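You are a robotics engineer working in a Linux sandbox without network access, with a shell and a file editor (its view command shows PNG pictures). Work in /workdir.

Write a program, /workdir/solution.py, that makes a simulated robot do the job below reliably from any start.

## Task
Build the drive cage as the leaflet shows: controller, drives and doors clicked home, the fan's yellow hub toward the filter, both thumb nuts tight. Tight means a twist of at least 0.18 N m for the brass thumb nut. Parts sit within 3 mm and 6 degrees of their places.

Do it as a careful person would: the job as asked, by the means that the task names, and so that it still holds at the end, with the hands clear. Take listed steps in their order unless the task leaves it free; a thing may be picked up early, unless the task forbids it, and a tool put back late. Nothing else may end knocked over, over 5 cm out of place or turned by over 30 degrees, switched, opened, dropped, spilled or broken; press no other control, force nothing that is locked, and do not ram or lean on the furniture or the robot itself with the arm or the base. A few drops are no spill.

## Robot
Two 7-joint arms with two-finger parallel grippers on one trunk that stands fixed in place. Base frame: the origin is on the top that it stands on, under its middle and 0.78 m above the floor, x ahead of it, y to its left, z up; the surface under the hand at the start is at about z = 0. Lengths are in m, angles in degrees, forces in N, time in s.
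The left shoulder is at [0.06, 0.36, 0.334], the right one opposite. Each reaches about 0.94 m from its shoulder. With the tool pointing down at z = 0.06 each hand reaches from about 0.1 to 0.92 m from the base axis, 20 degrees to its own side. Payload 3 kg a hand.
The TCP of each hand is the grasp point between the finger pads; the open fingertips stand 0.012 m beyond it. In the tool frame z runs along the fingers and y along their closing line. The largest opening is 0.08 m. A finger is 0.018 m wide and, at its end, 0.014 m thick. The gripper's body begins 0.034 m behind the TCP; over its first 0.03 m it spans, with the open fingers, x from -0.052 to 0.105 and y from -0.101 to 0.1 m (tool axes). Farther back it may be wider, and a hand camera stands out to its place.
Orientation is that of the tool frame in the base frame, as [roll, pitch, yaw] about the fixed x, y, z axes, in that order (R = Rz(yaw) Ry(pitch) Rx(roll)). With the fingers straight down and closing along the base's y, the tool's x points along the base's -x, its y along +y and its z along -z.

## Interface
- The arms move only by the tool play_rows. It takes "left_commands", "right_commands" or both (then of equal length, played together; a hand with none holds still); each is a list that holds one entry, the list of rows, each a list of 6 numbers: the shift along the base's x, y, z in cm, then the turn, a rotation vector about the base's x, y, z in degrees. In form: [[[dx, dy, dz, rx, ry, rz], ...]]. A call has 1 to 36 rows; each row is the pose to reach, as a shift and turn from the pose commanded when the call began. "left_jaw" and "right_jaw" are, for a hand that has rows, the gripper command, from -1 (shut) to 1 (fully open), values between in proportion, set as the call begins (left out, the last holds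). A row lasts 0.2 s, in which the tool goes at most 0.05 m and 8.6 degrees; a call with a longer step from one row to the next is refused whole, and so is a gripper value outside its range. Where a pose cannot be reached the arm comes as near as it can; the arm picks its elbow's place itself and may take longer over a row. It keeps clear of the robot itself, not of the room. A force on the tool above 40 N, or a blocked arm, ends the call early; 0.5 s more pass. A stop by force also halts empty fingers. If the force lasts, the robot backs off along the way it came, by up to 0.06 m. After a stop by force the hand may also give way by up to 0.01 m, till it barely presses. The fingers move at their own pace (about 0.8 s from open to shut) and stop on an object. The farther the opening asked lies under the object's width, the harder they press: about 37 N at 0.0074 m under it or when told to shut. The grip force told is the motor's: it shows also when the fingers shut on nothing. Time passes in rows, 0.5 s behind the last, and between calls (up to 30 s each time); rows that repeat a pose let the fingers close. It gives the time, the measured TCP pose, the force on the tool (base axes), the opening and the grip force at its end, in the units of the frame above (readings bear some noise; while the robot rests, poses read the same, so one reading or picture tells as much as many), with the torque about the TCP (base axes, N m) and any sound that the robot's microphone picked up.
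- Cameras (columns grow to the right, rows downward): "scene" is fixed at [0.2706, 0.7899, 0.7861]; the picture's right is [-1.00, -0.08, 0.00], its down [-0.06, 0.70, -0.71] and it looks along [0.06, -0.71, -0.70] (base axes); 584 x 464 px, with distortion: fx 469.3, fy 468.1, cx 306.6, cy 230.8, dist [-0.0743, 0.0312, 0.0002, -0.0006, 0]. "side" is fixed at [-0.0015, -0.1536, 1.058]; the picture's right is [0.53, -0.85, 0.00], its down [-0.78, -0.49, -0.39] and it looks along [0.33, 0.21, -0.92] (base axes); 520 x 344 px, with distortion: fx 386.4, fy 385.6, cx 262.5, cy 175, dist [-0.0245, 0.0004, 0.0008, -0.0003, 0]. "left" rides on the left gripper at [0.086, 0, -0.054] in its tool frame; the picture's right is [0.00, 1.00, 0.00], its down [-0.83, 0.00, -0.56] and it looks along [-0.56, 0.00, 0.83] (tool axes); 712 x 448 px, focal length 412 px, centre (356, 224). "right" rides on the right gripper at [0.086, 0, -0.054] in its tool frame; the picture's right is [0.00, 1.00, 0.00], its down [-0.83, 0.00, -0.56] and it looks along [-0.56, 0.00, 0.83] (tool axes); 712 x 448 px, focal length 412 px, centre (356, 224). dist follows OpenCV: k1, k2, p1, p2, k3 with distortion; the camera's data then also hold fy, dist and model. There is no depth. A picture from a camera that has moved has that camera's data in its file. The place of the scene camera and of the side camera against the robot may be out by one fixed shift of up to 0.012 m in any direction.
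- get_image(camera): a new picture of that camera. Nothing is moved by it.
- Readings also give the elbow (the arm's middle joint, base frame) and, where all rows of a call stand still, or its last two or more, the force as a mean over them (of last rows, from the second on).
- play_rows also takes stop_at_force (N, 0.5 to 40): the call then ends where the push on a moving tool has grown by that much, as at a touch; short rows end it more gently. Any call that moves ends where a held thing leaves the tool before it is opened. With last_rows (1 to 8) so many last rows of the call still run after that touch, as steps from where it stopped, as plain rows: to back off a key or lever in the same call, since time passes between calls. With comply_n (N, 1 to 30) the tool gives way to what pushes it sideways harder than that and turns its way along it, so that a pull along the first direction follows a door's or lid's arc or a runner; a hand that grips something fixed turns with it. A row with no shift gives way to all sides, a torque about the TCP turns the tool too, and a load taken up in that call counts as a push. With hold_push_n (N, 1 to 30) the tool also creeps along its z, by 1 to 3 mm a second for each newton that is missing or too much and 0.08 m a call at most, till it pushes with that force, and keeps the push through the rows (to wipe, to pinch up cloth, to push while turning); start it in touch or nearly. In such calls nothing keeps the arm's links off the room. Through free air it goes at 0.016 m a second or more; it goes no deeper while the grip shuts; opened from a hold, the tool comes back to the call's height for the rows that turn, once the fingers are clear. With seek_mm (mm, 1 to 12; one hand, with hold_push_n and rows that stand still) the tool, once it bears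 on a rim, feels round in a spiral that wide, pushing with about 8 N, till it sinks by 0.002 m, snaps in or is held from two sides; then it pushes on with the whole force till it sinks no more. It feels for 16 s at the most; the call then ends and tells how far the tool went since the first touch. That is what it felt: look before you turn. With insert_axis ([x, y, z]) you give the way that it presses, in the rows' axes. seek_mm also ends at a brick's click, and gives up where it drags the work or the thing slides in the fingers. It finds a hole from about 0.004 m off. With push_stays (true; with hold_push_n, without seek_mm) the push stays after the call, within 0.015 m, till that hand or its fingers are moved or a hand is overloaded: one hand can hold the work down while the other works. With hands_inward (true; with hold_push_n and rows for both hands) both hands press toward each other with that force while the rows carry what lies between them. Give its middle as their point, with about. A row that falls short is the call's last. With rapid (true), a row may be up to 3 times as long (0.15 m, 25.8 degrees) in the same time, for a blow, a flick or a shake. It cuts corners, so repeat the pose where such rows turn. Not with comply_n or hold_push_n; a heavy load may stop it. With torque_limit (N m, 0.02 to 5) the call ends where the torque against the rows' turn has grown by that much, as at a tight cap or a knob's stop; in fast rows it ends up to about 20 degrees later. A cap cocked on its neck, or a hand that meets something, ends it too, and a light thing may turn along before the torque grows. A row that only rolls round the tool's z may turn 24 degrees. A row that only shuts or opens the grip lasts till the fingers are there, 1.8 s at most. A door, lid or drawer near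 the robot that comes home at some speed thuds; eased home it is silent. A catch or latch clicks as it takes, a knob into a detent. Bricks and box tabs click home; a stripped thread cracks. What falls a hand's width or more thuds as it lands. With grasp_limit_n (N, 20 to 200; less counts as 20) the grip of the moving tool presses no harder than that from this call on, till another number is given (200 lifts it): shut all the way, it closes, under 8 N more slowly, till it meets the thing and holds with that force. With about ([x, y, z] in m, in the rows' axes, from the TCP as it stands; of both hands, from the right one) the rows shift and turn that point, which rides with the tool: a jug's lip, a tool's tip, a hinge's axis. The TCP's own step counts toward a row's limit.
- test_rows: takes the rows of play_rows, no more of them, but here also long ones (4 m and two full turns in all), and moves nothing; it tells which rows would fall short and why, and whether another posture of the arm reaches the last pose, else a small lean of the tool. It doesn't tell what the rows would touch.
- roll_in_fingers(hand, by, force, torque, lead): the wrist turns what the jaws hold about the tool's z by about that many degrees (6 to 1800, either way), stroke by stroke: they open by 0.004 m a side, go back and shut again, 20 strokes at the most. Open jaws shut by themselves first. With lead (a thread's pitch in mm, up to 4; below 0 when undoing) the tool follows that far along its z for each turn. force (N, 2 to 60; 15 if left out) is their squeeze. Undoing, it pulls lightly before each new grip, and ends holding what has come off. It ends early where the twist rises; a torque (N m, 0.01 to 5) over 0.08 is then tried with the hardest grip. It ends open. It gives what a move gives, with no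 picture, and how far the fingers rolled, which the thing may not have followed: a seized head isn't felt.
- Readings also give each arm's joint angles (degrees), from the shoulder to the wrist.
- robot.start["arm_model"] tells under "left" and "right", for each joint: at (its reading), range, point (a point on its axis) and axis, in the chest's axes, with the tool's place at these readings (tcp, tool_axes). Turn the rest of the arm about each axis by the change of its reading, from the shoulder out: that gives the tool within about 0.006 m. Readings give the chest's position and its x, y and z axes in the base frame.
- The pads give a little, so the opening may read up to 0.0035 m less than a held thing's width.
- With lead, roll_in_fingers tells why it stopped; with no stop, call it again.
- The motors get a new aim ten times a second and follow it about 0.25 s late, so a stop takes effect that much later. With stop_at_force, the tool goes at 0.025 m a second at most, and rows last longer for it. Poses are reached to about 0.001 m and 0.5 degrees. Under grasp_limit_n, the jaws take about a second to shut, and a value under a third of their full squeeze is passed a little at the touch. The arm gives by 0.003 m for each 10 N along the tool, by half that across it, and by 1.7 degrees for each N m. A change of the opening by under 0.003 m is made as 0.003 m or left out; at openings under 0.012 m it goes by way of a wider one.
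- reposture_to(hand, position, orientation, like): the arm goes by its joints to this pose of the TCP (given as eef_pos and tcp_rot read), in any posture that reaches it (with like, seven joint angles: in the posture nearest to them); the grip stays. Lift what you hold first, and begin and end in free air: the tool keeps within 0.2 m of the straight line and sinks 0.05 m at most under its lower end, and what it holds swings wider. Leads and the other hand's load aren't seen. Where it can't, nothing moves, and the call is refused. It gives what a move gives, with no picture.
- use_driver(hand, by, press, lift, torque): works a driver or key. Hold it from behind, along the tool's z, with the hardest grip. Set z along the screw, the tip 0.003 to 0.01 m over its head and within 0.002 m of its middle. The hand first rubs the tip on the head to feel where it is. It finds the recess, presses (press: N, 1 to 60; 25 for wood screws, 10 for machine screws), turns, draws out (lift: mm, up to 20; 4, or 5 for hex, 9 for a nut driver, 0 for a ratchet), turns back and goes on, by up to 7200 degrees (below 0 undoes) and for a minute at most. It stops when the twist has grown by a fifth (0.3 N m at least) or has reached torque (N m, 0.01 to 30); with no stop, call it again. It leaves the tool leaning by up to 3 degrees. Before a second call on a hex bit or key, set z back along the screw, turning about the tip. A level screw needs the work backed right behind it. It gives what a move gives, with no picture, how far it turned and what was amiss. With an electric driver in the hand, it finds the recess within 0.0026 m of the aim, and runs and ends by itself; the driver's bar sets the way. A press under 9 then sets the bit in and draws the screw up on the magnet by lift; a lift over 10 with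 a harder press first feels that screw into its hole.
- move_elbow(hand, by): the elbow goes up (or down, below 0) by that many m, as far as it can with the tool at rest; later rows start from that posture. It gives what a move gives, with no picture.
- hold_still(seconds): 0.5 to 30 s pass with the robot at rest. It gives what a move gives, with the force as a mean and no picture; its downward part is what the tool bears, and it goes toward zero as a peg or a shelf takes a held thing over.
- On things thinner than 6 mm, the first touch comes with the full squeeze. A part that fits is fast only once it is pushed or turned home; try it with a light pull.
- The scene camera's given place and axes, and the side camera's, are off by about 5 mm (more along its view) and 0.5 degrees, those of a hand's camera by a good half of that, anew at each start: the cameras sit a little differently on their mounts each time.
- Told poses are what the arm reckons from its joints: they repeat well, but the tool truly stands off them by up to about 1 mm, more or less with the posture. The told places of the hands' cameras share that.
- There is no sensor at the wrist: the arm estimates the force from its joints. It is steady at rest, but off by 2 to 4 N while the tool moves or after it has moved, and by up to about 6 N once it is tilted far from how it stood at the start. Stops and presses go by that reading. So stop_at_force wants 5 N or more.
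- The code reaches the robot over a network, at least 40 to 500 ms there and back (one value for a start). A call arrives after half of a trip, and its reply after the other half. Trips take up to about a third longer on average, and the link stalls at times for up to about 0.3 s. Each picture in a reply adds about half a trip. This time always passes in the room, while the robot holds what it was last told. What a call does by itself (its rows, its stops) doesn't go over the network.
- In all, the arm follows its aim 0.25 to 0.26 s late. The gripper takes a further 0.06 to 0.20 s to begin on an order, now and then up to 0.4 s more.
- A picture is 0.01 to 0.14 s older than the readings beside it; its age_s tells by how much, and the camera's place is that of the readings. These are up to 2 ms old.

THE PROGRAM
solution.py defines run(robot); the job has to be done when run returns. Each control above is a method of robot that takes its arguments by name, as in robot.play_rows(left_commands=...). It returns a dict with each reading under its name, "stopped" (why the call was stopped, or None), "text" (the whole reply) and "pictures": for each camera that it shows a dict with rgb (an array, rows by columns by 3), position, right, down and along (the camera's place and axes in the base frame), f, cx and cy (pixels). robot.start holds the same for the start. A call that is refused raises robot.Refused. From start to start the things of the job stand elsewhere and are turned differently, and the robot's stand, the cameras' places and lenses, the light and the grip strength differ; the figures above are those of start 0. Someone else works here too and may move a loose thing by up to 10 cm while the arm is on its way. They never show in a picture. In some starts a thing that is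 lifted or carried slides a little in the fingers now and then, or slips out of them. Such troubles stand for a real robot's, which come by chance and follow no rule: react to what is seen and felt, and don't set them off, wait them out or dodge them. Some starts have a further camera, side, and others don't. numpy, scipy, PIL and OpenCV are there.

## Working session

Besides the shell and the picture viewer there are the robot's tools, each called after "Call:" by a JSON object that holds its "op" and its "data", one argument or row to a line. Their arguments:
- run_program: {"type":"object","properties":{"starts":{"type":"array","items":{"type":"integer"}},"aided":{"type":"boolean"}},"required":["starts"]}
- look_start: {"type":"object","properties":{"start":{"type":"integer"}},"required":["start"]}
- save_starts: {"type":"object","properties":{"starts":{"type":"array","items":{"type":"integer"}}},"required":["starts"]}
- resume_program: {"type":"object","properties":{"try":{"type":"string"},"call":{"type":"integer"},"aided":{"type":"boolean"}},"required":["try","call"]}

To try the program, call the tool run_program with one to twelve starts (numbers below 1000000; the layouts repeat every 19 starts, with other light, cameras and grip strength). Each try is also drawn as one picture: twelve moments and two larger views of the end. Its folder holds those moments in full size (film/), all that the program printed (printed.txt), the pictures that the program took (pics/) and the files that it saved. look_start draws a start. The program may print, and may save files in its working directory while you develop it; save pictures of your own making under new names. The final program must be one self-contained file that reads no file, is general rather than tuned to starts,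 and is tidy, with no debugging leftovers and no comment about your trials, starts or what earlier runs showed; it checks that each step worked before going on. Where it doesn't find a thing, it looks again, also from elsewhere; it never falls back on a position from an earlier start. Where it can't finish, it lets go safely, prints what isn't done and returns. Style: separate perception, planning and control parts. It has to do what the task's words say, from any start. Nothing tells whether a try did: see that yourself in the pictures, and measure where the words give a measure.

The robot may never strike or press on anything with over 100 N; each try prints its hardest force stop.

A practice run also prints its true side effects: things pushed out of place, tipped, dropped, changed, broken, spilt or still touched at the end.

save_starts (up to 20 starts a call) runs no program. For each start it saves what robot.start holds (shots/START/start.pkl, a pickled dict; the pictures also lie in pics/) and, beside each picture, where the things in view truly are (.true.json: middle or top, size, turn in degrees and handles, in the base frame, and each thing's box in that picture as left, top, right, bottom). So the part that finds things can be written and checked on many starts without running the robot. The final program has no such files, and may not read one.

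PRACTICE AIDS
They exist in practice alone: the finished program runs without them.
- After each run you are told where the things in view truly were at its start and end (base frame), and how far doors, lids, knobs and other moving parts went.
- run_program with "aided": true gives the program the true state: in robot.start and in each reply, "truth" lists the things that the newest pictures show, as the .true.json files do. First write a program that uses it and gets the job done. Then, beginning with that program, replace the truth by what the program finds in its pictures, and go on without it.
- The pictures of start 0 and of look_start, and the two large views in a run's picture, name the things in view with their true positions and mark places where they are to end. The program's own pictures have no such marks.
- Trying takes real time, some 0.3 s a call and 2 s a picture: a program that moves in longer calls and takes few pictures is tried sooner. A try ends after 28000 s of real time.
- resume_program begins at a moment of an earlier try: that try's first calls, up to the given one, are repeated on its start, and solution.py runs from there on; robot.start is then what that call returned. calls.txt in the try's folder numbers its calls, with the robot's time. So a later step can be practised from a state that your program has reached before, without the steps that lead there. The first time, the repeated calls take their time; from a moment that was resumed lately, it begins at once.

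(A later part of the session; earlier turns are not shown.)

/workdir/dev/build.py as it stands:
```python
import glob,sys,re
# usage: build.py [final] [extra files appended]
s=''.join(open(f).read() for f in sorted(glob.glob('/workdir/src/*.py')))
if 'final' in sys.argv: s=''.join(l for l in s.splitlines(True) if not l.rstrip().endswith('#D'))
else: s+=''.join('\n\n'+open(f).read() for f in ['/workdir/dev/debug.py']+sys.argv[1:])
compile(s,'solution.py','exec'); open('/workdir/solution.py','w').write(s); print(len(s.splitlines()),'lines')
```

View /workdir/runs/050_start70/film.png

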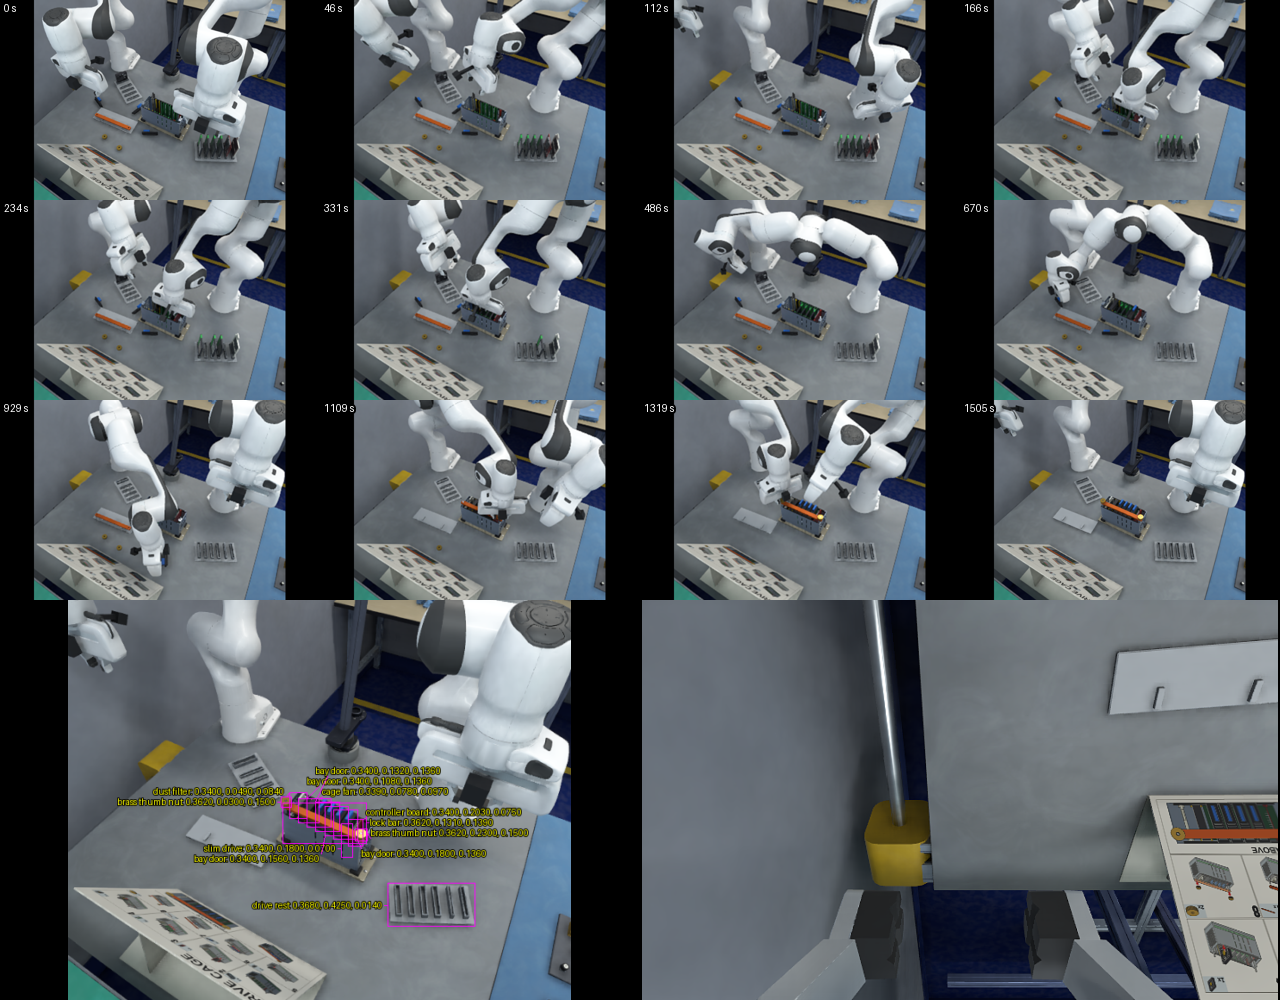

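```bash
cd /workdir; cp solution.py /workdir/dev/solution_final_050.py; ls runs/050_start70 | head; grep -n -i "short" runs/050_start70/calls.txt | head; sed -n 1,5p runs/050_start70/calls.txt | cut -c1-300
```

```text
calls.txt
film
film.png
pics
printed.txt
solution.py
1 1.7 s play_rows
2 1.9 s get_image
3 4.0 s reposture_to
4 5.5 s reposture_to
5 5.7 s get_image
```

```bash
cd /workdir; cat src/j_motion.py
```

```text
# ======================================================================================
# Control
# ======================================================================================

EMPTY_GAP = 0.0004  # shut fingers with nothing between them read less than this
TOUCH = 12.0  # newtons for a stop at a touch
NUT_TWIST, NUT_LEAD = 0.3, 1.0  # N m and mm


class Trouble(Exception):
    """A step didn't go as planned."""


class NoWay(Trouble):
    """An arm finds no route, or can't follow a straight line."""


class Refusal(Trouble):
    """The robot refused a call, and nothing has moved."""


def nearest_rotation(matrix):
    left, _, right = np.linalg.svd(np.asarray(matrix, float))
    return left @ right


def row_between(start, pose):
    """A row for play_rows: the shift in centimetres and the rotation vector in degrees."""
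    spin = rotation_vector(pose[:3, :3] @ start[:3, :3].T)
    return np.r_[100 * (pose - start)[:3, 3], np.degrees(spin)].tolist()


def camera_axes(data):
    return nearest_rotation(np.c_[data["right"], data["down"], data["along"]])


class Arm:
    """The state of one arm. `aim` is the commanded pose, `tool` the measured one, and `haven` the last one that a
    route led to."""

    def __init__(self, hand, start):
        self.hand, self.load, self.grasp, self.opening = hand, None, None, 0.08
        chest = frame(start["chest position"], nearest_rotation(np.transpose(start["chest axes"])))
        self.linkage = Linkage(start["arm_model"][hand], chest)
        self.body = ArmBody(self.linkage)
        self.side = np.sign(self.linkage.shoulder[1])
        self.read(start)
        self.aim = self.haven = self.tool
        camera = start["pictures"][hand]
        self.mount = inverse(self.tool) @ frame(camera["position"], camera_axes(camera))

    def read(self, reply):
        def value(name):
            return np.array(reply[f"{self.hand}_{name}"], float)

        self.q, self.gap = value("joint angles"), float(value("finger_gap"))
        self.force = value("force")  #D
        self.tool = frame(value("eef_pos"), Rotation.from_euler("xyz", value("tcp_rot"), degrees=True).as_matrix())
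        if self.load:
            self.load.pose = self.tool @ inverse(self.grasp.hold)

    def take(self, thing, grasp):
        """Notes that the fingers hold a thing where it now is."""
        thing.doubts *= thing is self.load
        self.load, self.grasp = thing, copy.copy(grasp)
        self.grasp.hold = inverse(thing.pose) @ self.tool

    def gear(self):
        """The hand and what it holds, in the tool frame."""
        held = HULLS[self.load.kind].at(inverse(self.grasp.hold)) if self.load else NO_BOXES
        return hand_boxes(self.gap) + held

    def boxes(self):
        return self.body.boxes(self.q) + self.gear().at(self.tool)

    def holds_well(self):
        return self.grasp.fits(self.gap)


class Motion:
    """Moves the arms and takes their pictures."""

    def __init__(self, robot, arms, planner):
        self.robot, self.arms, self.planner = robot, arms, planner
        self.clicks = 0

    def call(self, control, **arguments):
        log_before()  #D
        try:
            reply = getattr(self.robot, control)(**arguments)
        except self.robot.Refused as refusal:
            raise Refusal(f"the robot refused {control}: {refusal}") from refusal
        for arm in self.arms:
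            arm.read(reply)
        self.clicks += any(sound in str(reply.get("heard")) for sound in ("snap", "click"))
        log_reply(control, reply)  #D
        return reply

    def snap(self, arm):
        reply = self.robot.get_image(camera=arm.hand)
        data = reply["pictures"][arm.hand]
        other = self.planner.partner(arm)
        tool = frame(arm.tool[:3, 3], camera_axes(data) @ arm.mount[:3, :3].T)
        fingers = fingers_shape(arm.gap)
        around = MAST + arm.body.base + other.body.base + arm.body.boxes(arm.q, slice(3)) + other.boxes()
        picture = Picture(data, arm.hand, tool, arm.gap,
                          [(fingers, tool), (fingers_shape(other.gap), other.tool), (PALM_SHAPE, other.tool)],
                          [carry(tool, solid.corners) for solid in fingers.solids] + list(around.corners()))
        log_picture(reply, picture)  #D
        return picture

    def move(self, arm, *goals, step=0.04, guard=None, opening=None):
        """Moves in straight lines through the goals. With `guard` it stops where the force has grown by so many
        newtons, and returns whether it got there."""
        poses = trace(arm.aim, *goals, step=step, turn_step=min(8.0, 400 * step))
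        while poses:
            start, batch, poses = arm.aim, poses[:35], poses[35:]
            arguments = {f"{arm.hand}_commands": [[row_between(start, pose) for pose in batch + batch[-1:]]]}
            if guard:
                arguments["stop_at_force"] = guard
            if opening is not None:
                arguments[f"{arm.hand}_jaw"], arm.opening = float(np.clip(opening / 0.04 - 1, -1, 1)), opening
            reply = self.call("play_rows", **arguments)
            stopped, arm.aim = reply["stopped"], batch[-1]
            if stopped:
                self.stopped_on(arm, trace(start, *batch, step=0.2 * MM), stopped)
                if guard and "the force on the tool" in stopped:
                    return False
                raise Trouble(f"the {arm.hand} arm was stopped: {stopped}")
            distance, angle = gap_between(arm.aim, arm.tool)
            if "out of reach" in reply["text"] and (distance > 0.002 or angle > 1.5):
                arm.aim = arm.tool
                raise NoWay(f"the {arm.hand} arm fell short")
        return True

    @staticmethod
    def stopped_on(arm, line, why):
        """After a stop the commanded pose is the measured one, or the nearest to it on the line."""
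        nearest = min(line, key=lambda pose: np.linalg.norm(pose[:3, 3] - arm.tool[:3, 3]))
        arm.aim = nearest if "row's line" in why else arm.tool

    def set_fingers(self, arm, opening):
        if abs(opening - arm.gap) > MM:
            self.move(arm, arm.aim, opening=opening)

    def wipe(self, arm, offset, push):
        """Slides the tool sideways over what it touches, pressing down on it, and lifts it off."""
        rows = [[*(100 * share * offset), 0, 0, 0, 0] for share in np.clip(np.linspace(-0.3, 1.1, 22), 0, 1)]
        self.call("play_rows", hold_push_n=push, insert_axis=[0, 0, -1], **{f"{arm.hand}_commands": [rows]})
        log(" wiped", arm.tool, arm.force)  #D
        self.call("play_rows", **{f"{arm.hand}_commands": [[[0, 0, 2, 0, 0, 0]] * 3]})
        arm.aim = arm.tool

    def screw(self, arm, degrees):
        """Turns a nut between the fingers clockwise, following its thread. Returns whether the twist rose."""
        reply = self.call("roll_in_fingers", hand=arm.hand, by=float(degrees), force=15, torque=NUT_TWIST,
                          lead=NUT_LEAD)
        self.note_roll(arm)
        log(" roll", reply["text"][:reply["text"].index("t: ")], reply["stopped"], arm.tool)  #D
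        return "rose to the torque" in reply["text"]

    def wrench(self, arm, torque):
        """Grips a nut hard and turns it slowly by a few degrees. Returns whether the twist reached a torque."""
        spare = arm.linkage.range[6, 1] - arm.q[6]
        self.move(arm, arm.aim @ turn("z", min(0.0, spare - 45)), opening=NUT_OPENING)
        self.move(arm, arm.aim, opening=0.0)
        gripped, rows = arm.gap > 0.015, [[0, 0, 0, 0, 0, -angle] for angle in range(1, 17)]
        reply = self.call("play_rows", torque_limit=torque, **{f"{arm.hand}_commands": [rows]})
        self.note_roll(arm)
        self.move(arm, arm.aim, opening=NUT_OPENING)
        return gripped and "the torque grew" in str(reply["stopped"])

    @staticmethod
    def note_roll(arm):
        arm.aim = frame(arm.tool[:3, 3], (arm.aim @ turn("z", heading(inverse(arm.aim) @ arm.tool)))[:3, :3])
        arm.opening = arm.gap

    def swing(self, arm, posture, pose):
        """Goes by the joints to a pose. Returns False if the robot refuses."""
        try:
            reply = self.call("reposture_to", hand=arm.hand, position=pose[:3, 3].tolist(), like=posture.tolist(),
                              orientation=Rotation.from_matrix(pose[:3, :3]).as_euler("xyz", degrees=True).tolist())
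        except Refusal:
            log("refused", arm.hand, arm.q, posture, traceback.format_exc().splitlines()[-1][-260:])  #D
            return False
        log(" swing", arm.hand, np.abs(arm.q - posture).max())  #D
        distance, angle = gap_between(pose, arm.tool)
        arm.aim = pose
        if reply["stopped"] or distance > 0.004 or angle > 2.5:
            arm.aim = arm.tool
            raise Trouble(f"the {arm.hand} arm didn't get there: {reply['stopped']}")
        arm.haven = pose
        return True

    def swing_partly(self, arm, posture):
        """Goes as much of the way to a posture as the robot agrees to. Returns False if that is none."""
        return any(self.swing(arm, q, arm.linkage.state(q)[0][0])
                   for q in (arm.q + share * (posture - arm.q) for share in (0.5, 0.25)) if np.abs(q - arm.q).max() > 6)

    def reach(self, way, may_disturb=True):
        """Brings an arm to the start of a way. The other arm stands aside where it is too near."""
        arm, planner = way.arm, self.planner
        partner, room, banned, refused = planner.partner(arm), planner.room([arm.load]), [], False
        needed = planner.whole_sweep(arm, way.postures, way.gear)
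        for _ in range(14):
            around = room if may_disturb else room + partner.boxes().grown(8)
            near = planner.shortcut(way, around)
            route = [] if near is not None else planner.route(arm, way.postures[0], arm.gear(), around, banned)
            if route is None:
                break
            postures = near if near is not None else np.vstack(list(map(joint_trace, [arm.q] + route, route)))
            if may_disturb and not self.stand_aside(partner, needed + planner.whole_sweep(arm, postures, arm.gear())):
                may_disturb = False
                if not (self.stand_aside(partner, needed) or self.park(arm) and self.stand_aside(partner, needed)):
                    break
            elif near is not None:
                self.move(arm, way.poses[0])
                return
            elif self.swing(arm, route[0], way.poses[0] if len(route) == 1 else arm.linkage.state(route[0])[0][0]):
                if len(route) == 1:
                    return
                banned = []
            elif may_disturb and not refused:
                refused = True
                self.park(partner, (needed + planner.whole_sweep(arm, postures, arm.gear())).grown(80))
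            elif not self.swing_partly(arm, route[0]):
                banned.append(route[0])
        raise NoWay(f"there is no free way for the {arm.hand} arm")

    def reach_any(self, ways, may_disturb=True):
        """Goes to the first of a few ways that there is a route to; returns it, or None."""
        for way in itertools.islice(ways, 4):
            try:
                self.reach(way, may_disturb)
                return way
            except NoWay:
                pass
        return None

    def park(self, arm, avoid=NO_BOXES):
        """Takes an arm to a waiting posture outside some room. Returns False if it can't."""
        ways = self.planner.parkings(arm, avoid + self.planner.partner(arm).boxes().grown(12))
        return self.reach_any(ways, may_disturb=False) is not None

    def stand_aside(self, arm, needed):
        """Gets an arm out of the room that the other one needs, by a wide margin if that is possible."""
        return (needed.clears(arm.boxes(), 0.025) or self.park(arm, needed.grown(35))
                or needed.clears(arm.boxes(), 0.7 * ARMS_MARGIN) or self.park(arm, needed.grown(ARMS_MARGIN / MM)))

    def rise(self, arm):
        """Takes a hand up into free air by the first of some straight ways that is clear."""
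        room = self.planner.room([arm.load])
        for back in (0.0, 0.04, 0.1):
            away = arm.aim @ shift(z=-back)
            poses = [away, raised(away, arm.gear())]
            hands = hand_boxes(arm.gap).at(trace(arm.aim, *poses))
            if hands.clearance(room) > min(0.0, hand_boxes(arm.gap).at(arm.aim).clearance(room)) - MM:
                break
        else:
            poses = [raised(arm.aim, arm.gear())]
        try:
            self.move(arm, *poses, step=0.02)
        except NoWay:
            self.park(arm)
        if not self.planner.sweep(arm, arm.q, arm.gear()).clears(room, -5 * MM):
            self.move(arm, arm.haven, step=0.02, guard=TOUCH)
```

```bash
cd /workdir; cat src/k_job.py
```

```text
# --- The job.

SURVEY = ((0.36, 0.37, 5), (0.17, 0.13, -15), (0.36, 0.12, 0), (0.56, 0.15, 18))  # x, y to the arm's side, pitch
SIDES = (((-40, -70, -10, -100), (25, 10, -10)), ((40, 70, 100, 10), (25, 10, -10)),
         ((0, 20, -20, 60, -60), (-5, -20)), ((110, -110, 85, -85, 140, -140), (35, 20)))
PUSHES, DRAG_PUSH = (20.0, 27.0, 33.0), 9.0  # newtons: pushes that click a part home, and one that drags it along
ATTEMPTS = 14
PLAINLY_SEEN = 0.75  # the share of a part's edges that leaves no doubt about its pose
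SEATED, CLICKED = 0.0022, 0.0035  # how far over its seat a part may be measured: as such, and once clicked or tight


class Surveyor:
    """Points the hand cameras at the table to find the parts."""

    def __init__(self, scene, vision, planner, motion):
        self.scene, self.vision, self.planner, self.motion = scene, vision, planner, motion

    def snap(self, arm):
        picture = self.motion.snap(arm)
        if arm.hand in self.vision.greys:
            picture.balance(self.vision.greys[arm.hand])
        return picture

    def look(self, target, views, arms=None, without=()):
        """A list with the picture from the first view that an empty hand can take; empty if there is none."""
        for arm in arms or sorted(self.motion.arms, key=lambda a: -a.side * target[1]):
            ways = self.planner.viewings(arm, np.array(target), views, self.scene.solid_room(without))
            if not arm.load and self.motion.reach_any(ways):
                return [self.snap(arm)]
        return []

    def survey(self, needed):
        """Finds the cage and the parts, and calibrates the cameras."""
        scene, vision, pictures = self.scene, self.vision, []
        for arm in self.motion.arms:
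            own = [picture for x, y, pitch in SURVEY for picture in self.look(
                (x, y * arm.side, 0), [(d, yaw, pitch) for yaw, d in grid((0, 20, -20), (0.5, 0.55))], [arm])]
            vision.learn_camera(arm.hand, arm.mount, own)
            pictures += own
        scans = vision.scans(pictures)
        for kind in ("cage", "leaflet"):
            vision.discover(scans, kind, 1)
        if not scene.of_kind("cage"):
            self.search("cage", (0.35, 0.0))
        scene.extent = table_extent(scans, scene.cage.pose[:2, 3], scene.extent)
        log("extent", np.array(scene.extent))  #D
        middle = carry(scene.cage.pose, (0, 0, 0.1))
        around = []
        for arm, yaw in grid(self.motion.arms, (-75, 0, 75, 150)):
            views = [(d, arm.side * yaw + more, 20) for more, d in grid((0, -15, 15), (0.3, 0.35))]
            around += self.look(middle, views, [arm], [scene.cage])
        vision.calibrate(around)
        pictures += around
        scans = vision.scans(pictures)
        for kind in PARTS:
            vision.discover(scans, kind, needed.count(kind))
        scene.surveyed, scene.clutter = True, clutter(scans, scene.extent, scene.solid_room())
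        del scans
        for thing in scene.parts():
            vision.polish(thing, pictures)
        log_scene(self)  #D
        for thing in sorted(scene.parts(), key=lambda t: t.merit):
            if thing.merit < 0.55:
                self.inspect(thing)
        for kind in PARTS:
            for _ in range(needed.count(kind) - len(scene.of_kind(kind))):
                likely = scene.of_kind(kind) or scene.of_kind("drive" if kind in ("controller", "filter") else "bar")
                self.search(kind, (likely or [scene.cage])[0].pose[:2, 3])
        vision.find_rests(pictures)
        log_scene(self)  #D

    def close_views(self, target, without, distances=(0.28, 0.36), sides=SIDES[:2]):
        """Pictures of a point from some sides, each given by its headings and pitches."""
        return [picture for yaws, pitches in sides for picture in self.look(
            target, [(d, yaw, pitch) for pitch, d, yaw in grid(pitches, distances, yaws)], without=without)]

    def all_round(self, target):
        """Pictures of a point from all sides that the hands get to, with the fingers out of the way."""
        for arm in self.motion.arms:
            if not arm.load:
                self.motion.set_fingers(arm, 0.08)
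        return self.close_views(target, self.scene.things, sides=SIDES)

    def inspect(self, thing):
        """Looks closely at a loose thing. Where it isn't there, it is struck from the scene."""
        middle = carry(thing.pose, thing.shape.centre)
        pictures = self.close_views(middle, [thing])
        merit = pictures and self.vision.track(thing, pictures) and thing.merit
        if pictures and merit < PLAINLY_SEEN:
            pictures += self.close_views(middle, [thing], sides=SIDES[2:])
            fallen = self.vision.find_fallen(thing.kind, pictures, thing.pose, thing)
            if fallen and fallen.merit > merit + 0.1:
                thing.pose, thing.merit, thing.facing_known = fallen.pose, fallen.merit, False
            elif not merit:
                self.scene.things.remove(thing)
        log_truth(thing)  #D
        return thing in self.scene.things

    def inspect_around(self, things):
        """Looks closely at some things and at the loose parts next to them."""
        for thing in things + self.scene.next_to(things):
            thing.inspected = True
            if not self.inspect(thing):
                self.scene.lost.append(thing)

    def settle_facing(self, thing):
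        """Looks at a plate's faces to tell which way it is turned."""
        target, normal, pictures = carry(thing.pose, thing.shape.centre), heading(thing.pose), []
        for side in (180, 0):
            views = [(d, wrapped(normal + side + more), pitch)
                     for pitch, more, d in grid((35, 22), both_ways(25, 45), (0.26, 0.34))]
            pictures += self.look(target, views, without=[thing])
            if pictures and self.vision.faces_right_way(thing, pictures[-1:]):
                break
        else:
            if not self.inspect(thing):
                self.scene.lost.append(thing)
                raise Trouble("it isn't where it was")
            self.vision.faces_right_way(thing, pictures + self.all_round(target), surely=False)
        thing.facing_known = True

    def cage_views(self, place):
        """Yields growing lists of pictures of a place: from where the hands are, then from more sides."""
        pictures = [self.snap(arm) for arm in self.motion.arms if not arm.load]
        yield pictures
        target = carry(self.scene.cage.pose, [*place.pose[:2, 3], RIM * MM])
        for yaws in ((-60, -90, -30), (60, 90, 30), (0, 180)):
            pictures = pictures + self.look(target, [(d, yaw, pitch) for pitch, d, yaw in grid(
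                (25, 10), (0.24, 0.3), yaws)], without=self.scene.things)
            yield pictures[-3:]

    def height_over_seat(self, thing):
        """How far over its seat a part is seen. Where it isn't seen in its place at all, it counts as lost."""
        for pictures in self.cage_views(thing.place):
            rise = self.vision.rise_in_place(thing, pictures)
            if rise is not None:
                log_truth(thing)  #D
                return rise
        self.scene.lose(thing)
        raise Trouble("it isn't in its place")

    def find_again(self, lost, places):
        """Finds a lost part: in a free place that it may have fallen into, or else on the table."""
        cage = self.scene.cage
        for place in places:
            seat = Thing(lost.kind, cage.pose @ place.pose)
            if (place.kind == lost.kind != "nut" and not self.scene.occupant(place)
                    and np.linalg.norm((seat.pose - lost.pose)[:2, 3]) < 0.04):
                seat.place = place
                if any(self.vision.rise_in_place(seat, pictures) is not None
                       for pictures in itertools.islice(self.cage_views(place), 2)):
                    self.scene.things.append(seat)
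                    break
        else:
            found = self.search(lost.kind, lost.pose[:2, 3], self.scene.landing(lost))
            if gap_between(found.pose, lost.pose)[0] < 0.005:
                found.tries, found.set_down, found.hard_to_see = lost.tries, lost.set_down, True
        self.scene.lost.remove(lost)

    def search_views(self, near):
        """Yields lists of pictures of the table, from a point outward."""
        yield self.close_views((*near, 0.02), self.scene.things, (0.36, 0.44))
        (low, far), (right, left) = self.scene.extent
        spots = grid(np.linspace(max(low, 0.08), far - 0.2, 3), np.linspace(right + 0.12, left - 0.12, 4))
        spots.sort(key=lambda spot: np.linalg.norm(spot - near))
        for yaws, spot in grid(((0, 30, -30), (90, -90, 60, -60)), spots):
            yield self.look((*spot, 0.0), [(d, yaw, pitch) for pitch, d, yaw in grid(
                (5, 25, -15), (0.4, 0.5), yaws)], without=self.scene.things)

    def search(self, kind, near, guess=None):
        """Looks over the table until one more thing of a kind is found: in one of its stances, or else lying anyhow,
        at a guessed pose or wherever its tints show."""
        scene, vision, guesses, examined = self.scene, self.vision, [] if guess is None else [guess], []
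        for pictures in filter(None, self.search_views(np.array(near))):
            for thing in vision.discover(vision.scans(pictures), kind, 1):
                log("found", kind, thing.merit, thing.pose)  #D
                if (kind == "cage" or len(pictures) > 1 and vision.track(thing, pictures) and thing.merit > PLAINLY_SEEN
                        or self.inspect(thing)):
                    log_truth(thing)  #D
                    return thing
            spot = None if kind == "cage" else stray_spot(kind, vision.strays(pictures), scene.extent, examined)
            if spot is not None:
                examined.append(spot)
                guesses.append(shift(*spot))
            while guesses:
                guess = guesses.pop(0)
                close = self.all_round(guess[:3, 3])
                if close and (thing := vision.find_fallen(kind, close, guess)):
                    scene.things.append(thing)
                    log_truth(thing)  #D
                    for other in scene.next_to([thing]):
                        vision.track(other, close)
                    return thing
        raise Trouble(f"the {kind} can't be found")


class Handler:
    """Picks parts up and sets them down."""

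    def __init__(self, scene, vision, planner, motion, surveyor):
        self.scene, self.vision, self.planner, self.motion, self.surveyor = scene, vision, planner, motion, surveyor
        self.last_arm = None

    def pick(self, thing, grasp, way):
        """Takes a part, following it in the hand's pictures. Returns early where it has to be planned anew."""
        arm, motion, planned = way.arm, self.motion, thing.pose
        log("pick", thing.kind, arm.hand, thing.pose, "hold", grasp.hold, grasp.opening)  #D
        thing.tries.append((arm, grasp))
        motion.set_fingers(arm, grasp.opening)
        if not motion.reach_any([way]):
            thing.dead_ends += 1
            raise Trouble("no route leads to it")
        pictures, away = [], unit((way.poses[0] - way.poses[1])[:3, 3])
        trusted, thing.hard_to_see = thing.hard_to_see, False
        for back in (0.055, 0.015):
            pictures.append(self.surveyor.snap(arm))
            if not (self.vision.track(thing, pictures) or self.vision.track(thing, pictures[-1:]) or trusted):
                self.scene.lose(thing)
                raise Trouble("it isn't where it was")
            log_truth(thing)  #D
            grasp = self.planner.grasp_again(arm, thing, grasp, planned)
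            if grasp is None:
                return motion.rise(arm)
            if not motion.move(arm, shift(*away * back) @ thing.pose @ grasp.hold, step=0.02, opening=grasp.opening,
                               guard=TOUCH + 3):
                raise Trouble("the hand met something")
        if not motion.move(arm, thing.pose @ grasp.hold, step=0.005, guard=TOUCH):
            raise Trouble("the fingers met something")
        motion.move(arm, arm.aim, opening=0.0)
        log(" grip", arm.gap / MM, grasp.width / MM, arm.force)  #D
        if not grasp.fits(arm.gap):
            motion.move(arm, arm.aim, opening=grasp.opening)
            raise Trouble("the fingers didn't close on it")
        thing.pose = swivelled(thing.pose, grasp.skew, arm.tool[:3, 3])
        arm.take(thing, grasp)
        self.last_arm = arm
        if not motion.move(arm, shift(z=LIFT) @ arm.aim, step=0.005, guard=TOUCH + 6):
            self.release(arm)
            raise Trouble("it doesn't come up freely")
        thing.tries = []
        motion.move(arm, shift(*(way.poses[-1] - way.poses[1])[:2, 3]) @ raised(arm.aim, arm.gear()), step=0.03)

    def measure(self, arm, observer=None, anew=True):
        """Finds out how the held part sits in the fingers; unless `anew`, that is nearly known. Returns how well the
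        pictures bear it out."""
        thing = arm.load
        pictures = [self.surveyor.snap(a) for a in (arm, observer) if a]
        sights = [self.vision.anchored(p, [thing]) if observer else self.vision.sight(p, [thing]) for p in pictures]
        fit = self.vision.held_pose(thing, arm.tool, sights, anew)
        log(" held", fit.support, fit.count, inverse(thing.pose) @ fit.pose)  #D
        if fit.support < 0.45 * anew or not arm.holds_well():
            thing.doubts += 1
            raise Trouble("it can't be made out in the fingers")
        thing.pose = fit.pose
        arm.take(thing, arm.grasp)
        log_truth(thing)  #D
        return fit.support

    def set_down(self, arm, place):
        """Lays the held part on the table, so that it can be taken in a better way."""
        thing, motion = arm.load, self.motion
        if not arm.grasp.rough:
            self.measure(arm)
        plan = next(filter(None, (self.planner.setting_down(arm, thing, arm.grasp, place, aim) for aim in AIMS)), None)
        if plan is None:
            return self.put_away(arm)
        pose, way = plan
        log("set down", pose)  #D
        motion.reach(way)
        if not motion.move(arm, shift(z=0.015) @ way.poses[1], step=0.02, guard=TOUCH):
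            thing.doubts += 1
            raise Trouble("it met something on the way down")
        motion.move(arm, way.poses[1], step=0.005, guard=TOUCH)
        self.release(arm)
        thing.pose = pose
        thing.set_down.append(pose)
        motion.move(arm, way.poses[2], step=0.02)
        if not stays(thing.kind, pose):
            self.scene.lose(thing)

    def drag(self, thing, way):
        """Presses on a part with the shut fingertips and draws it over the table."""
        arm, motion, (_, touch, moved, _) = way.arm, self.motion, way.poses
        log("drag", thing.kind, arm.hand, touch, moved)  #D
        thing.dead_ends = 0
        motion.set_fingers(arm, 0.0)
        motion.reach(way)
        self.scene.lose(thing)
        if (motion.move(arm, shift(z=0.012) @ touch, step=0.015, guard=TOUCH)
                and not motion.move(arm, shift(z=-0.008) @ touch, step=0.002, guard=TOUCH)):
            motion.wipe(arm, (moved - touch)[:2, 3], DRAG_PUSH)
            thing.pose = moved @ inverse(touch) @ thing.pose
        motion.move(arm, raised(arm.aim, arm.gear()), step=0.02)

    def put_away(self, arm):
        """Lowers what the fingers hold, however it sits in them, until it touches the table, and lets go."""
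        thing, motion = arm.load, self.motion
        way = motion.reach_any(self.planner.lowerings(arm, thing))
        if way is None:
            raise Trouble("there is no room to set it down")
        log("put away", way.poses[1])  #D
        motion.move(arm, way.poses[1], step=0.005, guard=TOUCH)
        arm.load = arm.grasp = None
        self.scene.lose(thing)
        motion.move(arm, arm.aim, opening=min(0.08, arm.gap + 0.03))
        motion.move(arm, way.poses[0], step=0.02)

    def release(self, arm):
        opening = arm.grasp.released()
        if not arm.holds_well():
            raise Trouble("it has slid in the fingers")
        arm.load = arm.grasp = None
        self.motion.move(arm, arm.aim, opening=opening)

    def recover(self):
        """Notes what has left the fingers, brings both hands up into free air, and gets rid of a doubtful hold."""
        for arm in self.motion.arms:
            if arm.load and arm.gap < EMPTY_GAP:
                self.scene.lose(arm.load)
                arm.load = arm.grasp = None
            if not arm.load and arm.gap > arm.opening + 2 * MM:
                self.motion.move(arm, arm.aim, opening=arm.gap + RELEASE)
            self.motion.rise(arm)
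        for arm in self.motion.arms:
            if arm.load and (arm.load.doubts > 1 or not arm.holds_well()):
                self.put_away(arm)


class Job:
    """Takes the parts to their places one after the other."""

    def __init__(self, robot):
        self.scene, self.arms = Scene(), [Arm(hand, robot.start) for hand in HANDS]
        self.vision, self.planner = Vision(self.scene), Planner(self.scene, self.arms)
        self.motion = Motion(robot, self.arms, self.planner)
        self.surveyor = Surveyor(self.scene, self.vision, self.planner, self.motion)
        self.handler = Handler(self.scene, self.vision, self.planner, self.motion, self.surveyor)
        self.places, self.done, self.clicks_before = leaflet_places(), 0, 0

    def build(self):
        self.survey()
        for place in self.places[self.done:]:
            self.fill(place)
            self.done += 1

    def survey(self):
        """Finds the cage and the parts, beginning anew once after a trouble."""
        if self.scene.surveyed:  #D
            return  #D
        needed = [place.kind for place in self.places]
        try:
            self.surveyor.survey(needed)
        except Trouble as trouble:
            log("TROUBLE", trouble)  #D
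            print(f"Looking anew: {trouble}")
            self.handler.recover()
            self.scene.forget()
            self.surveyor.survey(needed)

    def fill(self, place):
        """Gets a part into a place and home, trying anew after each trouble."""
        self.clicks_before = self.motion.clicks
        for attempt in range(ATTEMPTS):
            try:
                log("=== fill", place.kind, place.pose[0, 3] / MM)  #D
                if attempt:
                    self.handler.recover()
                for _ in range(12):
                    if self.scene.occupant(place):
                        return self.seat(self.scene.occupant(place))
                    self.advance(place)
                raise Trouble("no hand gets a good hold of it")
            except Trouble as trouble:
                log("TROUBLE", trouble)  #D
                print(f"{place.kind}: {trouble}")
        raise Trouble(f"the {place.kind} doesn't go into its place")

    def advance(self, place):
        """Takes the next step toward filling a place."""
        arm = next((arm for arm in self.arms if arm.load), None)
        loose = [thing for thing in self.scene.of_kind(place.kind) if thing.place is None]
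        loose = [thing for thing in loose if not thing.boxes().clears(self.scene.cage.boxes(), 0.003)] or loose
        if arm and not arm.holds_well():
            raise Trouble("it has slid in the fingers")
        if arm and self.planner.placing(arm, place.kind, arm.grasp, place):
            self.insert(arm, place)
        elif arm:
            self.handler.set_down(arm, place)
        elif self.scene.lost:
            self.surveyor.find_again(self.scene.lost[0], self.places[self.done:])
        elif unsure := [thing for thing in loose if rivals_of(thing) and not thing.facing_known]:
            self.surveyor.settle_facing(unsure[0])
        elif plan := self.planner.next_drag(t for t in loose if t.dead_ends > 2 and t.kind in ("door", "nut")):
            self.handler.drag(*plan)
        elif plan := self.planner.next_pick(loose, place, self.handler.last_arm):
            self.handler.pick(*plan)
        elif plan := self.planner.next_drag(thing for thing in loose if thing.inspected):
            self.handler.drag(*plan)
        else:
            self.surveyor.inspect_around(loose)
            raise Trouble("no hand can take it as it lies")

    def insert(self, arm, place):
        """Lines the held part up over its place, lowers it into the cage and lets go."""
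        thing, motion, handler = arm.load, self.motion, self.handler
        motion.reach(way := self.planner.placing(arm, place.kind, arm.grasp, place))
        view = motion.reach_any(self.planner.observings(way, place), may_disturb=False)
        observer = view and view.arm
        log(" observer", observer and observer.tool)  #D
        seated = self.scene.cage.pose @ place.pose @ way.symmetry
        hover = shift(z=place.entry + HOVER) @ seated
        handler.measure(arm, observer)
        way = self.planner.placing(arm, place.kind, arm.grasp, place, [way.symmetry])
        if way is None or gap_between(arm.aim, way.poses[0])[1] > 15:
            return
        if not (motion.move(arm, way.poses[0], guard=TOUCH + 6)
                and motion.move(arm, way.poses[1], step=0.015, guard=TOUCH)):
            thing.doubts += 1
            raise Trouble("it met something over the cage")
        for _ in range(3):
            if handler.measure(arm, observer, anew=False) < 0.5:
                handler.measure(arm, observer)
            corners = thing.shape.corners
            miss = np.linalg.norm(carry(thing.pose, corners) - carry(hover, corners), axis=1).max()
            log(" miss", miss / MM, inverse(hover) @ thing.pose)  #D
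            rise = self.planner.lowest_rise(arm, arm.grasp, place, seated)
            if rise is None or miss > 0.02:
                return motion.rise(arm)
            motion.move(arm, hover @ arm.grasp.hold, step=0.012, guard=TOUCH)
            if miss < 2.5 * MM:
                break
        self.lower(arm, place, seated, rise)
        if place.kind == "nut":
            return self.start_nut(arm, place)
        handler.release(arm)
        thing.pose, thing.place = seated, place
        motion.move(arm, shift(z=0.02) @ arm.aim, step=0.01)
        motion.move(arm, raised(arm.aim, arm.gear()))

    def lower(self, arm, place, seated, rise):
        """Lowers the held part into its place, to a height over its seat. Where it catches, it is tried a little
        to either side; once in its mouth it gets a firmer push. A door that is well in its mouth slides in alone."""
        push, over, offsets = TOUCH, MM * place.clicks, np.array([0, -1, -2, 1, 0]) * arm.side * MM
        for attempt, aside in enumerate(offsets):
            home = seated @ shift(x=aside) @ arm.grasp.hold
            if attempt:
                self.motion.move(arm, shift(z=arm.tool[2, 3] - home[2, 3] + 2 * MM) @ home, step=0.005)
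            self.motion.move(arm, shift(z=rise + over) @ home, step=0.005, guard=push)
            height = arm.load.pose[2, 3] - seated[2, 3]
            log(" lowered", height / MM, rise / MM, aside / MM, arm.force)  #D
            if height < rise + 2.5 * MM or attempt and place.kind == "door" and height < place.entry - 1.8 * MM:
                return
            if height < place.entry - 0.7 * MM:
                push, over = PUSHES[0], 0.0 if rise > MM else -4 * MM
        arm.load.doubts += 1
        raise Trouble("it caught on the way in")

    def seat(self, thing):
        """Gets a part that is in its place all the way home; one that sticks out is to be taken out again."""
        felt = np.inf
        for attempt in range(4):
            rise = self.surveyor.height_over_seat(thing)
            if self.is_home(thing, rise, felt, attempt):
                return
            if thing.kind == "nut":
                self.tighten(thing, rise)
            elif attempt < 3:
                felt = self.press(thing, rise)
        if thing.kind == "door" or thing.kind != "nut" and rise > 2 * CLICKED:
            thing.pose, thing.place = shift(z=rise) @ thing.pose, None
        raise Trouble("it doesn't go home")

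    def is_home(self, thing, seen, felt, presses):
        """Judges by a part's click or twist, and by how far over its seat it was seen and felt. A part that should
        click and hasn't been heard to must have stayed on its seat under the hardest pushes."""
        if thing.tight or thing.place.clicks and self.motion.clicks > self.clicks_before:
            return min(seen, felt) < CLICKED and seen < 2 * CLICKED
        if thing.place.clicks:
            return presses > 1 and felt < 0.8 * SEATED and seen < CLICKED
        return thing.kind != "nut" and min(seen, felt) < SEATED and seen < 2 * CLICKED

    def press(self, thing, rise):
        """Presses on a part with the shut fingertips, harder until it clicks. Returns how far over its seat they
        felt it; infinite if they didn't."""
        motion = self.motion
        way = self.planner.pressing(thing, rise, self.handler.last_arm)
        if way is None:
            raise Trouble("no hand can press it")
        arm, (above, touch, home) = way.arm, way.poses
        motion.reach(way)
        motion.set_fingers(arm, 0.0)
        motion.move(arm, shift(z=0.006) @ touch, step=0.01, guard=TOUCH)
        for push in PUSHES if thing.place.clicks else (TOUCH,):
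            motion.move(arm, shift(z=-0.016) @ home, step=0.001, guard=push)
            felt = arm.tool[2, 3] - home[2, 3]
            log(" pressed", push, felt / MM, arm.force, motion.clicks - self.clicks_before)  #D
            motion.move(arm, shift(z=0.005) @ arm.aim)
            if motion.clicks > self.clicks_before:
                break
        motion.move(arm, shift(z=0.02) @ touch, step=0.02)
        motion.move(arm, above)
        return felt if felt > -CLICKED else np.inf

    def start_nut(self, arm, place):
        """Turns the held nut onto the thread of its stud."""
        thing, motion = arm.load, self.motion
        if not arm.holds_well():
            raise Trouble("it has left the fingers")
        arm.load = arm.grasp = None
        thing.pose, thing.place = self.scene.cage.pose @ place.pose, place
        motion.screw(arm, 540)
        motion.move(arm, shift(z=0.03) @ arm.aim, step=0.01, opening=NUT_OPENING)
        motion.move(arm, raised(arm.aim, arm.gear()))

    def tighten(self, thing, rise):
        """Runs a started nut down until its twist rises, and measures the twist again on a new grip."""
        motion = self.motion
        way = self.planner.screwing(thing, rise, self.handler.last_arm)
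        if way is None:
            raise Trouble("no hand can turn it")
        arm = way.arm
        motion.reach(way)
        motion.set_fingers(arm, NUT_OPENING)
        if not motion.move(arm, way.poses[1], step=0.01, guard=TOUCH):
            raise Trouble("the fingers met something")
        for turns in np.diff(np.r_[np.arange(0, rise / MM / NUT_LEAD + 1.4, 2.5), rise / MM / NUT_LEAD + 1.5]):
            if motion.screw(arm, 360 * turns):
                break
        thing.tight = any(motion.wrench(arm, share * NUT_TWIST) for share in (1.0, 0.9, 0.8, 0.8))
        motion.move(arm, shift(z=0.03) @ arm.aim, step=0.01)
        motion.move(arm, raised(arm.aim, arm.gear()))

    def finish(self):
        """Sets down what is still held, and takes both hands clear."""
        for _ in range(3):
            try:
                self.handler.recover()
                for arm in self.arms:
                    if arm.load:
                        self.handler.put_away(arm)
                for arm in self.arms:
                    self.motion.park(arm)
                return
            except Trouble as trouble:
                print(f"Clearing up: {trouble}")


def run(robot):
    job = Job(robot)
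    log_begin(job, robot)  #D
    try:
        job.build()
        print("The drive cage is built.")
    except Trouble as trouble:
        print(f"Stopped: {trouble}")
        print("Not done:", ", ".join(place.kind for place in job.places[job.done:]))
    finally:
        job.finish()
```

```bash
cd /workdir; awk '$2>400 && $2<760' runs/050_start70/calls.txt | awk '{printf "%s:%s:%s ", $1,$2,substr($4,1,4)} END{print ""}' | fold -w 220; cat dev/rs.sh
```

```text
219:400.2:play 220:401.2:play 221:402.5:play 222:402.6:get_ 223:402.9:get_ 224:407.1:repo 225:407.2:get_ 226:425.1:play 227:430.5:repo 228:434.3:repo 229:434.4:get_ 230:438.0:play 231:438.1:get_ 232:440.7:play 233:441.8:
play 234:444.4:play 235:445.7:play 236:460.6:repo 237:460.8:get_ 238:464.6:play 239:464.7:get_ 240:466.9:play 241:469.2:play 242:470.5:play 243:485.6:play 244:485.8:get_ 245:489.7:play 246:489.8:get_ 247:492.4:play 248:4
93.9:play 249:496.8:play 250:498.1:play 251:514.0:play 252:514.2:get_ 253:517.7:play 254:517.9:get_ 255:520.4:play 256:522.0:play 257:523.5:play 258:525.4:play 259:527.4:play 260:530.0:repo 261:532.9:repo 262:533.1:get_ 
263:533.3:get_ 264:534.8:play 265:537.9:play 266:538.0:get_ 267:538.2:get_ 268:539.8:play 269:543.6:play 270:544.9:play 271:546.1:play 272:547.5:play 273:547.7:get_ 274:547.9:get_ 275:549.9:play 276:552.8:repo 277:552.9:
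get_ 278:556.9:play 279:557.0:get_ 280:560.8:play 281:562.4:play 282:563.9:play 283:565.7:play 284:567.7:play 285:570.1:repo 286:572.8:repo 287:575.0:repo 288:575.2:get_ 289:575.4:get_ 290:577.2:play 291:580.2:play 292:5
80.3:get_ 293:580.6:get_ 294:582.2:play 295:587.6:play 296:588.9:play 297:590.1:play 298:591.1:play 299:591.3:get_ 300:591.5:get_ 301:594.7:play 302:598.8:repo 303:600.9:repo 304:601.1:get_ 305:604.3:play 306:604.5:get_ 
307:607.2:play 308:608.6:play 309:609.8:play 310:611.9:play 311:614.0:play 312:616.8:repo 313:619.3:repo 314:620.9:play 315:621.1:get_ 316:621.3:get_ 317:623.2:play 318:626.3:play 319:626.5:get_ 320:626.7:get_ 321:628.4:
play 322:629.8:play 323:630.9:play 324:632.1:play 325:633.8:play 326:635.0:play 327:636.1:play 328:636.3:get_ 329:636.5:get_ 330:638.4:play 331:639.9:play 332:642.0:play 333:646.4:play 334:647.4:play 335:648.5:play 336:6
49.5:play 337:649.7:get_ 338:649.9:get_ 339:653.5:play 340:656.2:repo 341:659.8:repo 342:661.2:play 343:661.4:get_ 344:667.5:play 345:667.7:get_ 346:670.2:play 347:671.7:play 348:673.0:play 349:674.9:play 350:676.9:play 
351:677.0:get_ 352:680.3:repo 353:684.5:play 354:686.0:play 355:687.2:play 356:689.3:play 357:691.2:play 358:694.1:repo 359:694.3:get_ 360:697.8:play 361:698.0:get_ 362:700.6:play 363:702.3:play 364:703.7:play 365:705.6:
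play 366:707.6:play 367:711.9:repo 368:715.1:repo 369:715.2:get_ 370:715.4:get_ 371:717.3:play 372:720.3:play 373:720.5:get_ 374:720.7:get_ 375:722.4:play 376:723.8:play 377:725.0:play 378:726.3:play 379:727.3:play 380:7
27.5:get_ 381:727.7:get_ 382:729.7:play 383:731.1:play 384:733.3:play 385:736.9:play 386:737.9:play 387:739.0:play 388:740.0:play 389:740.2:get_ 390:740.4:get_ 391:750.1:play 392:752.5:repo 393:755.9:repo 394:756.1:get_ 
#!/bin/bash
# rs.sh RUN TIME: prepare a resume; prints the calls near that time
d=$(basename /workdir/runs/$1*); echo $d > /workdir/dev/resume.txt; python3 /workdir/dev/build.py $3; echo $d; awk -v t=$2 '$2>t-3 && $2<t+3' /workdir/runs/$d/calls.txt
```

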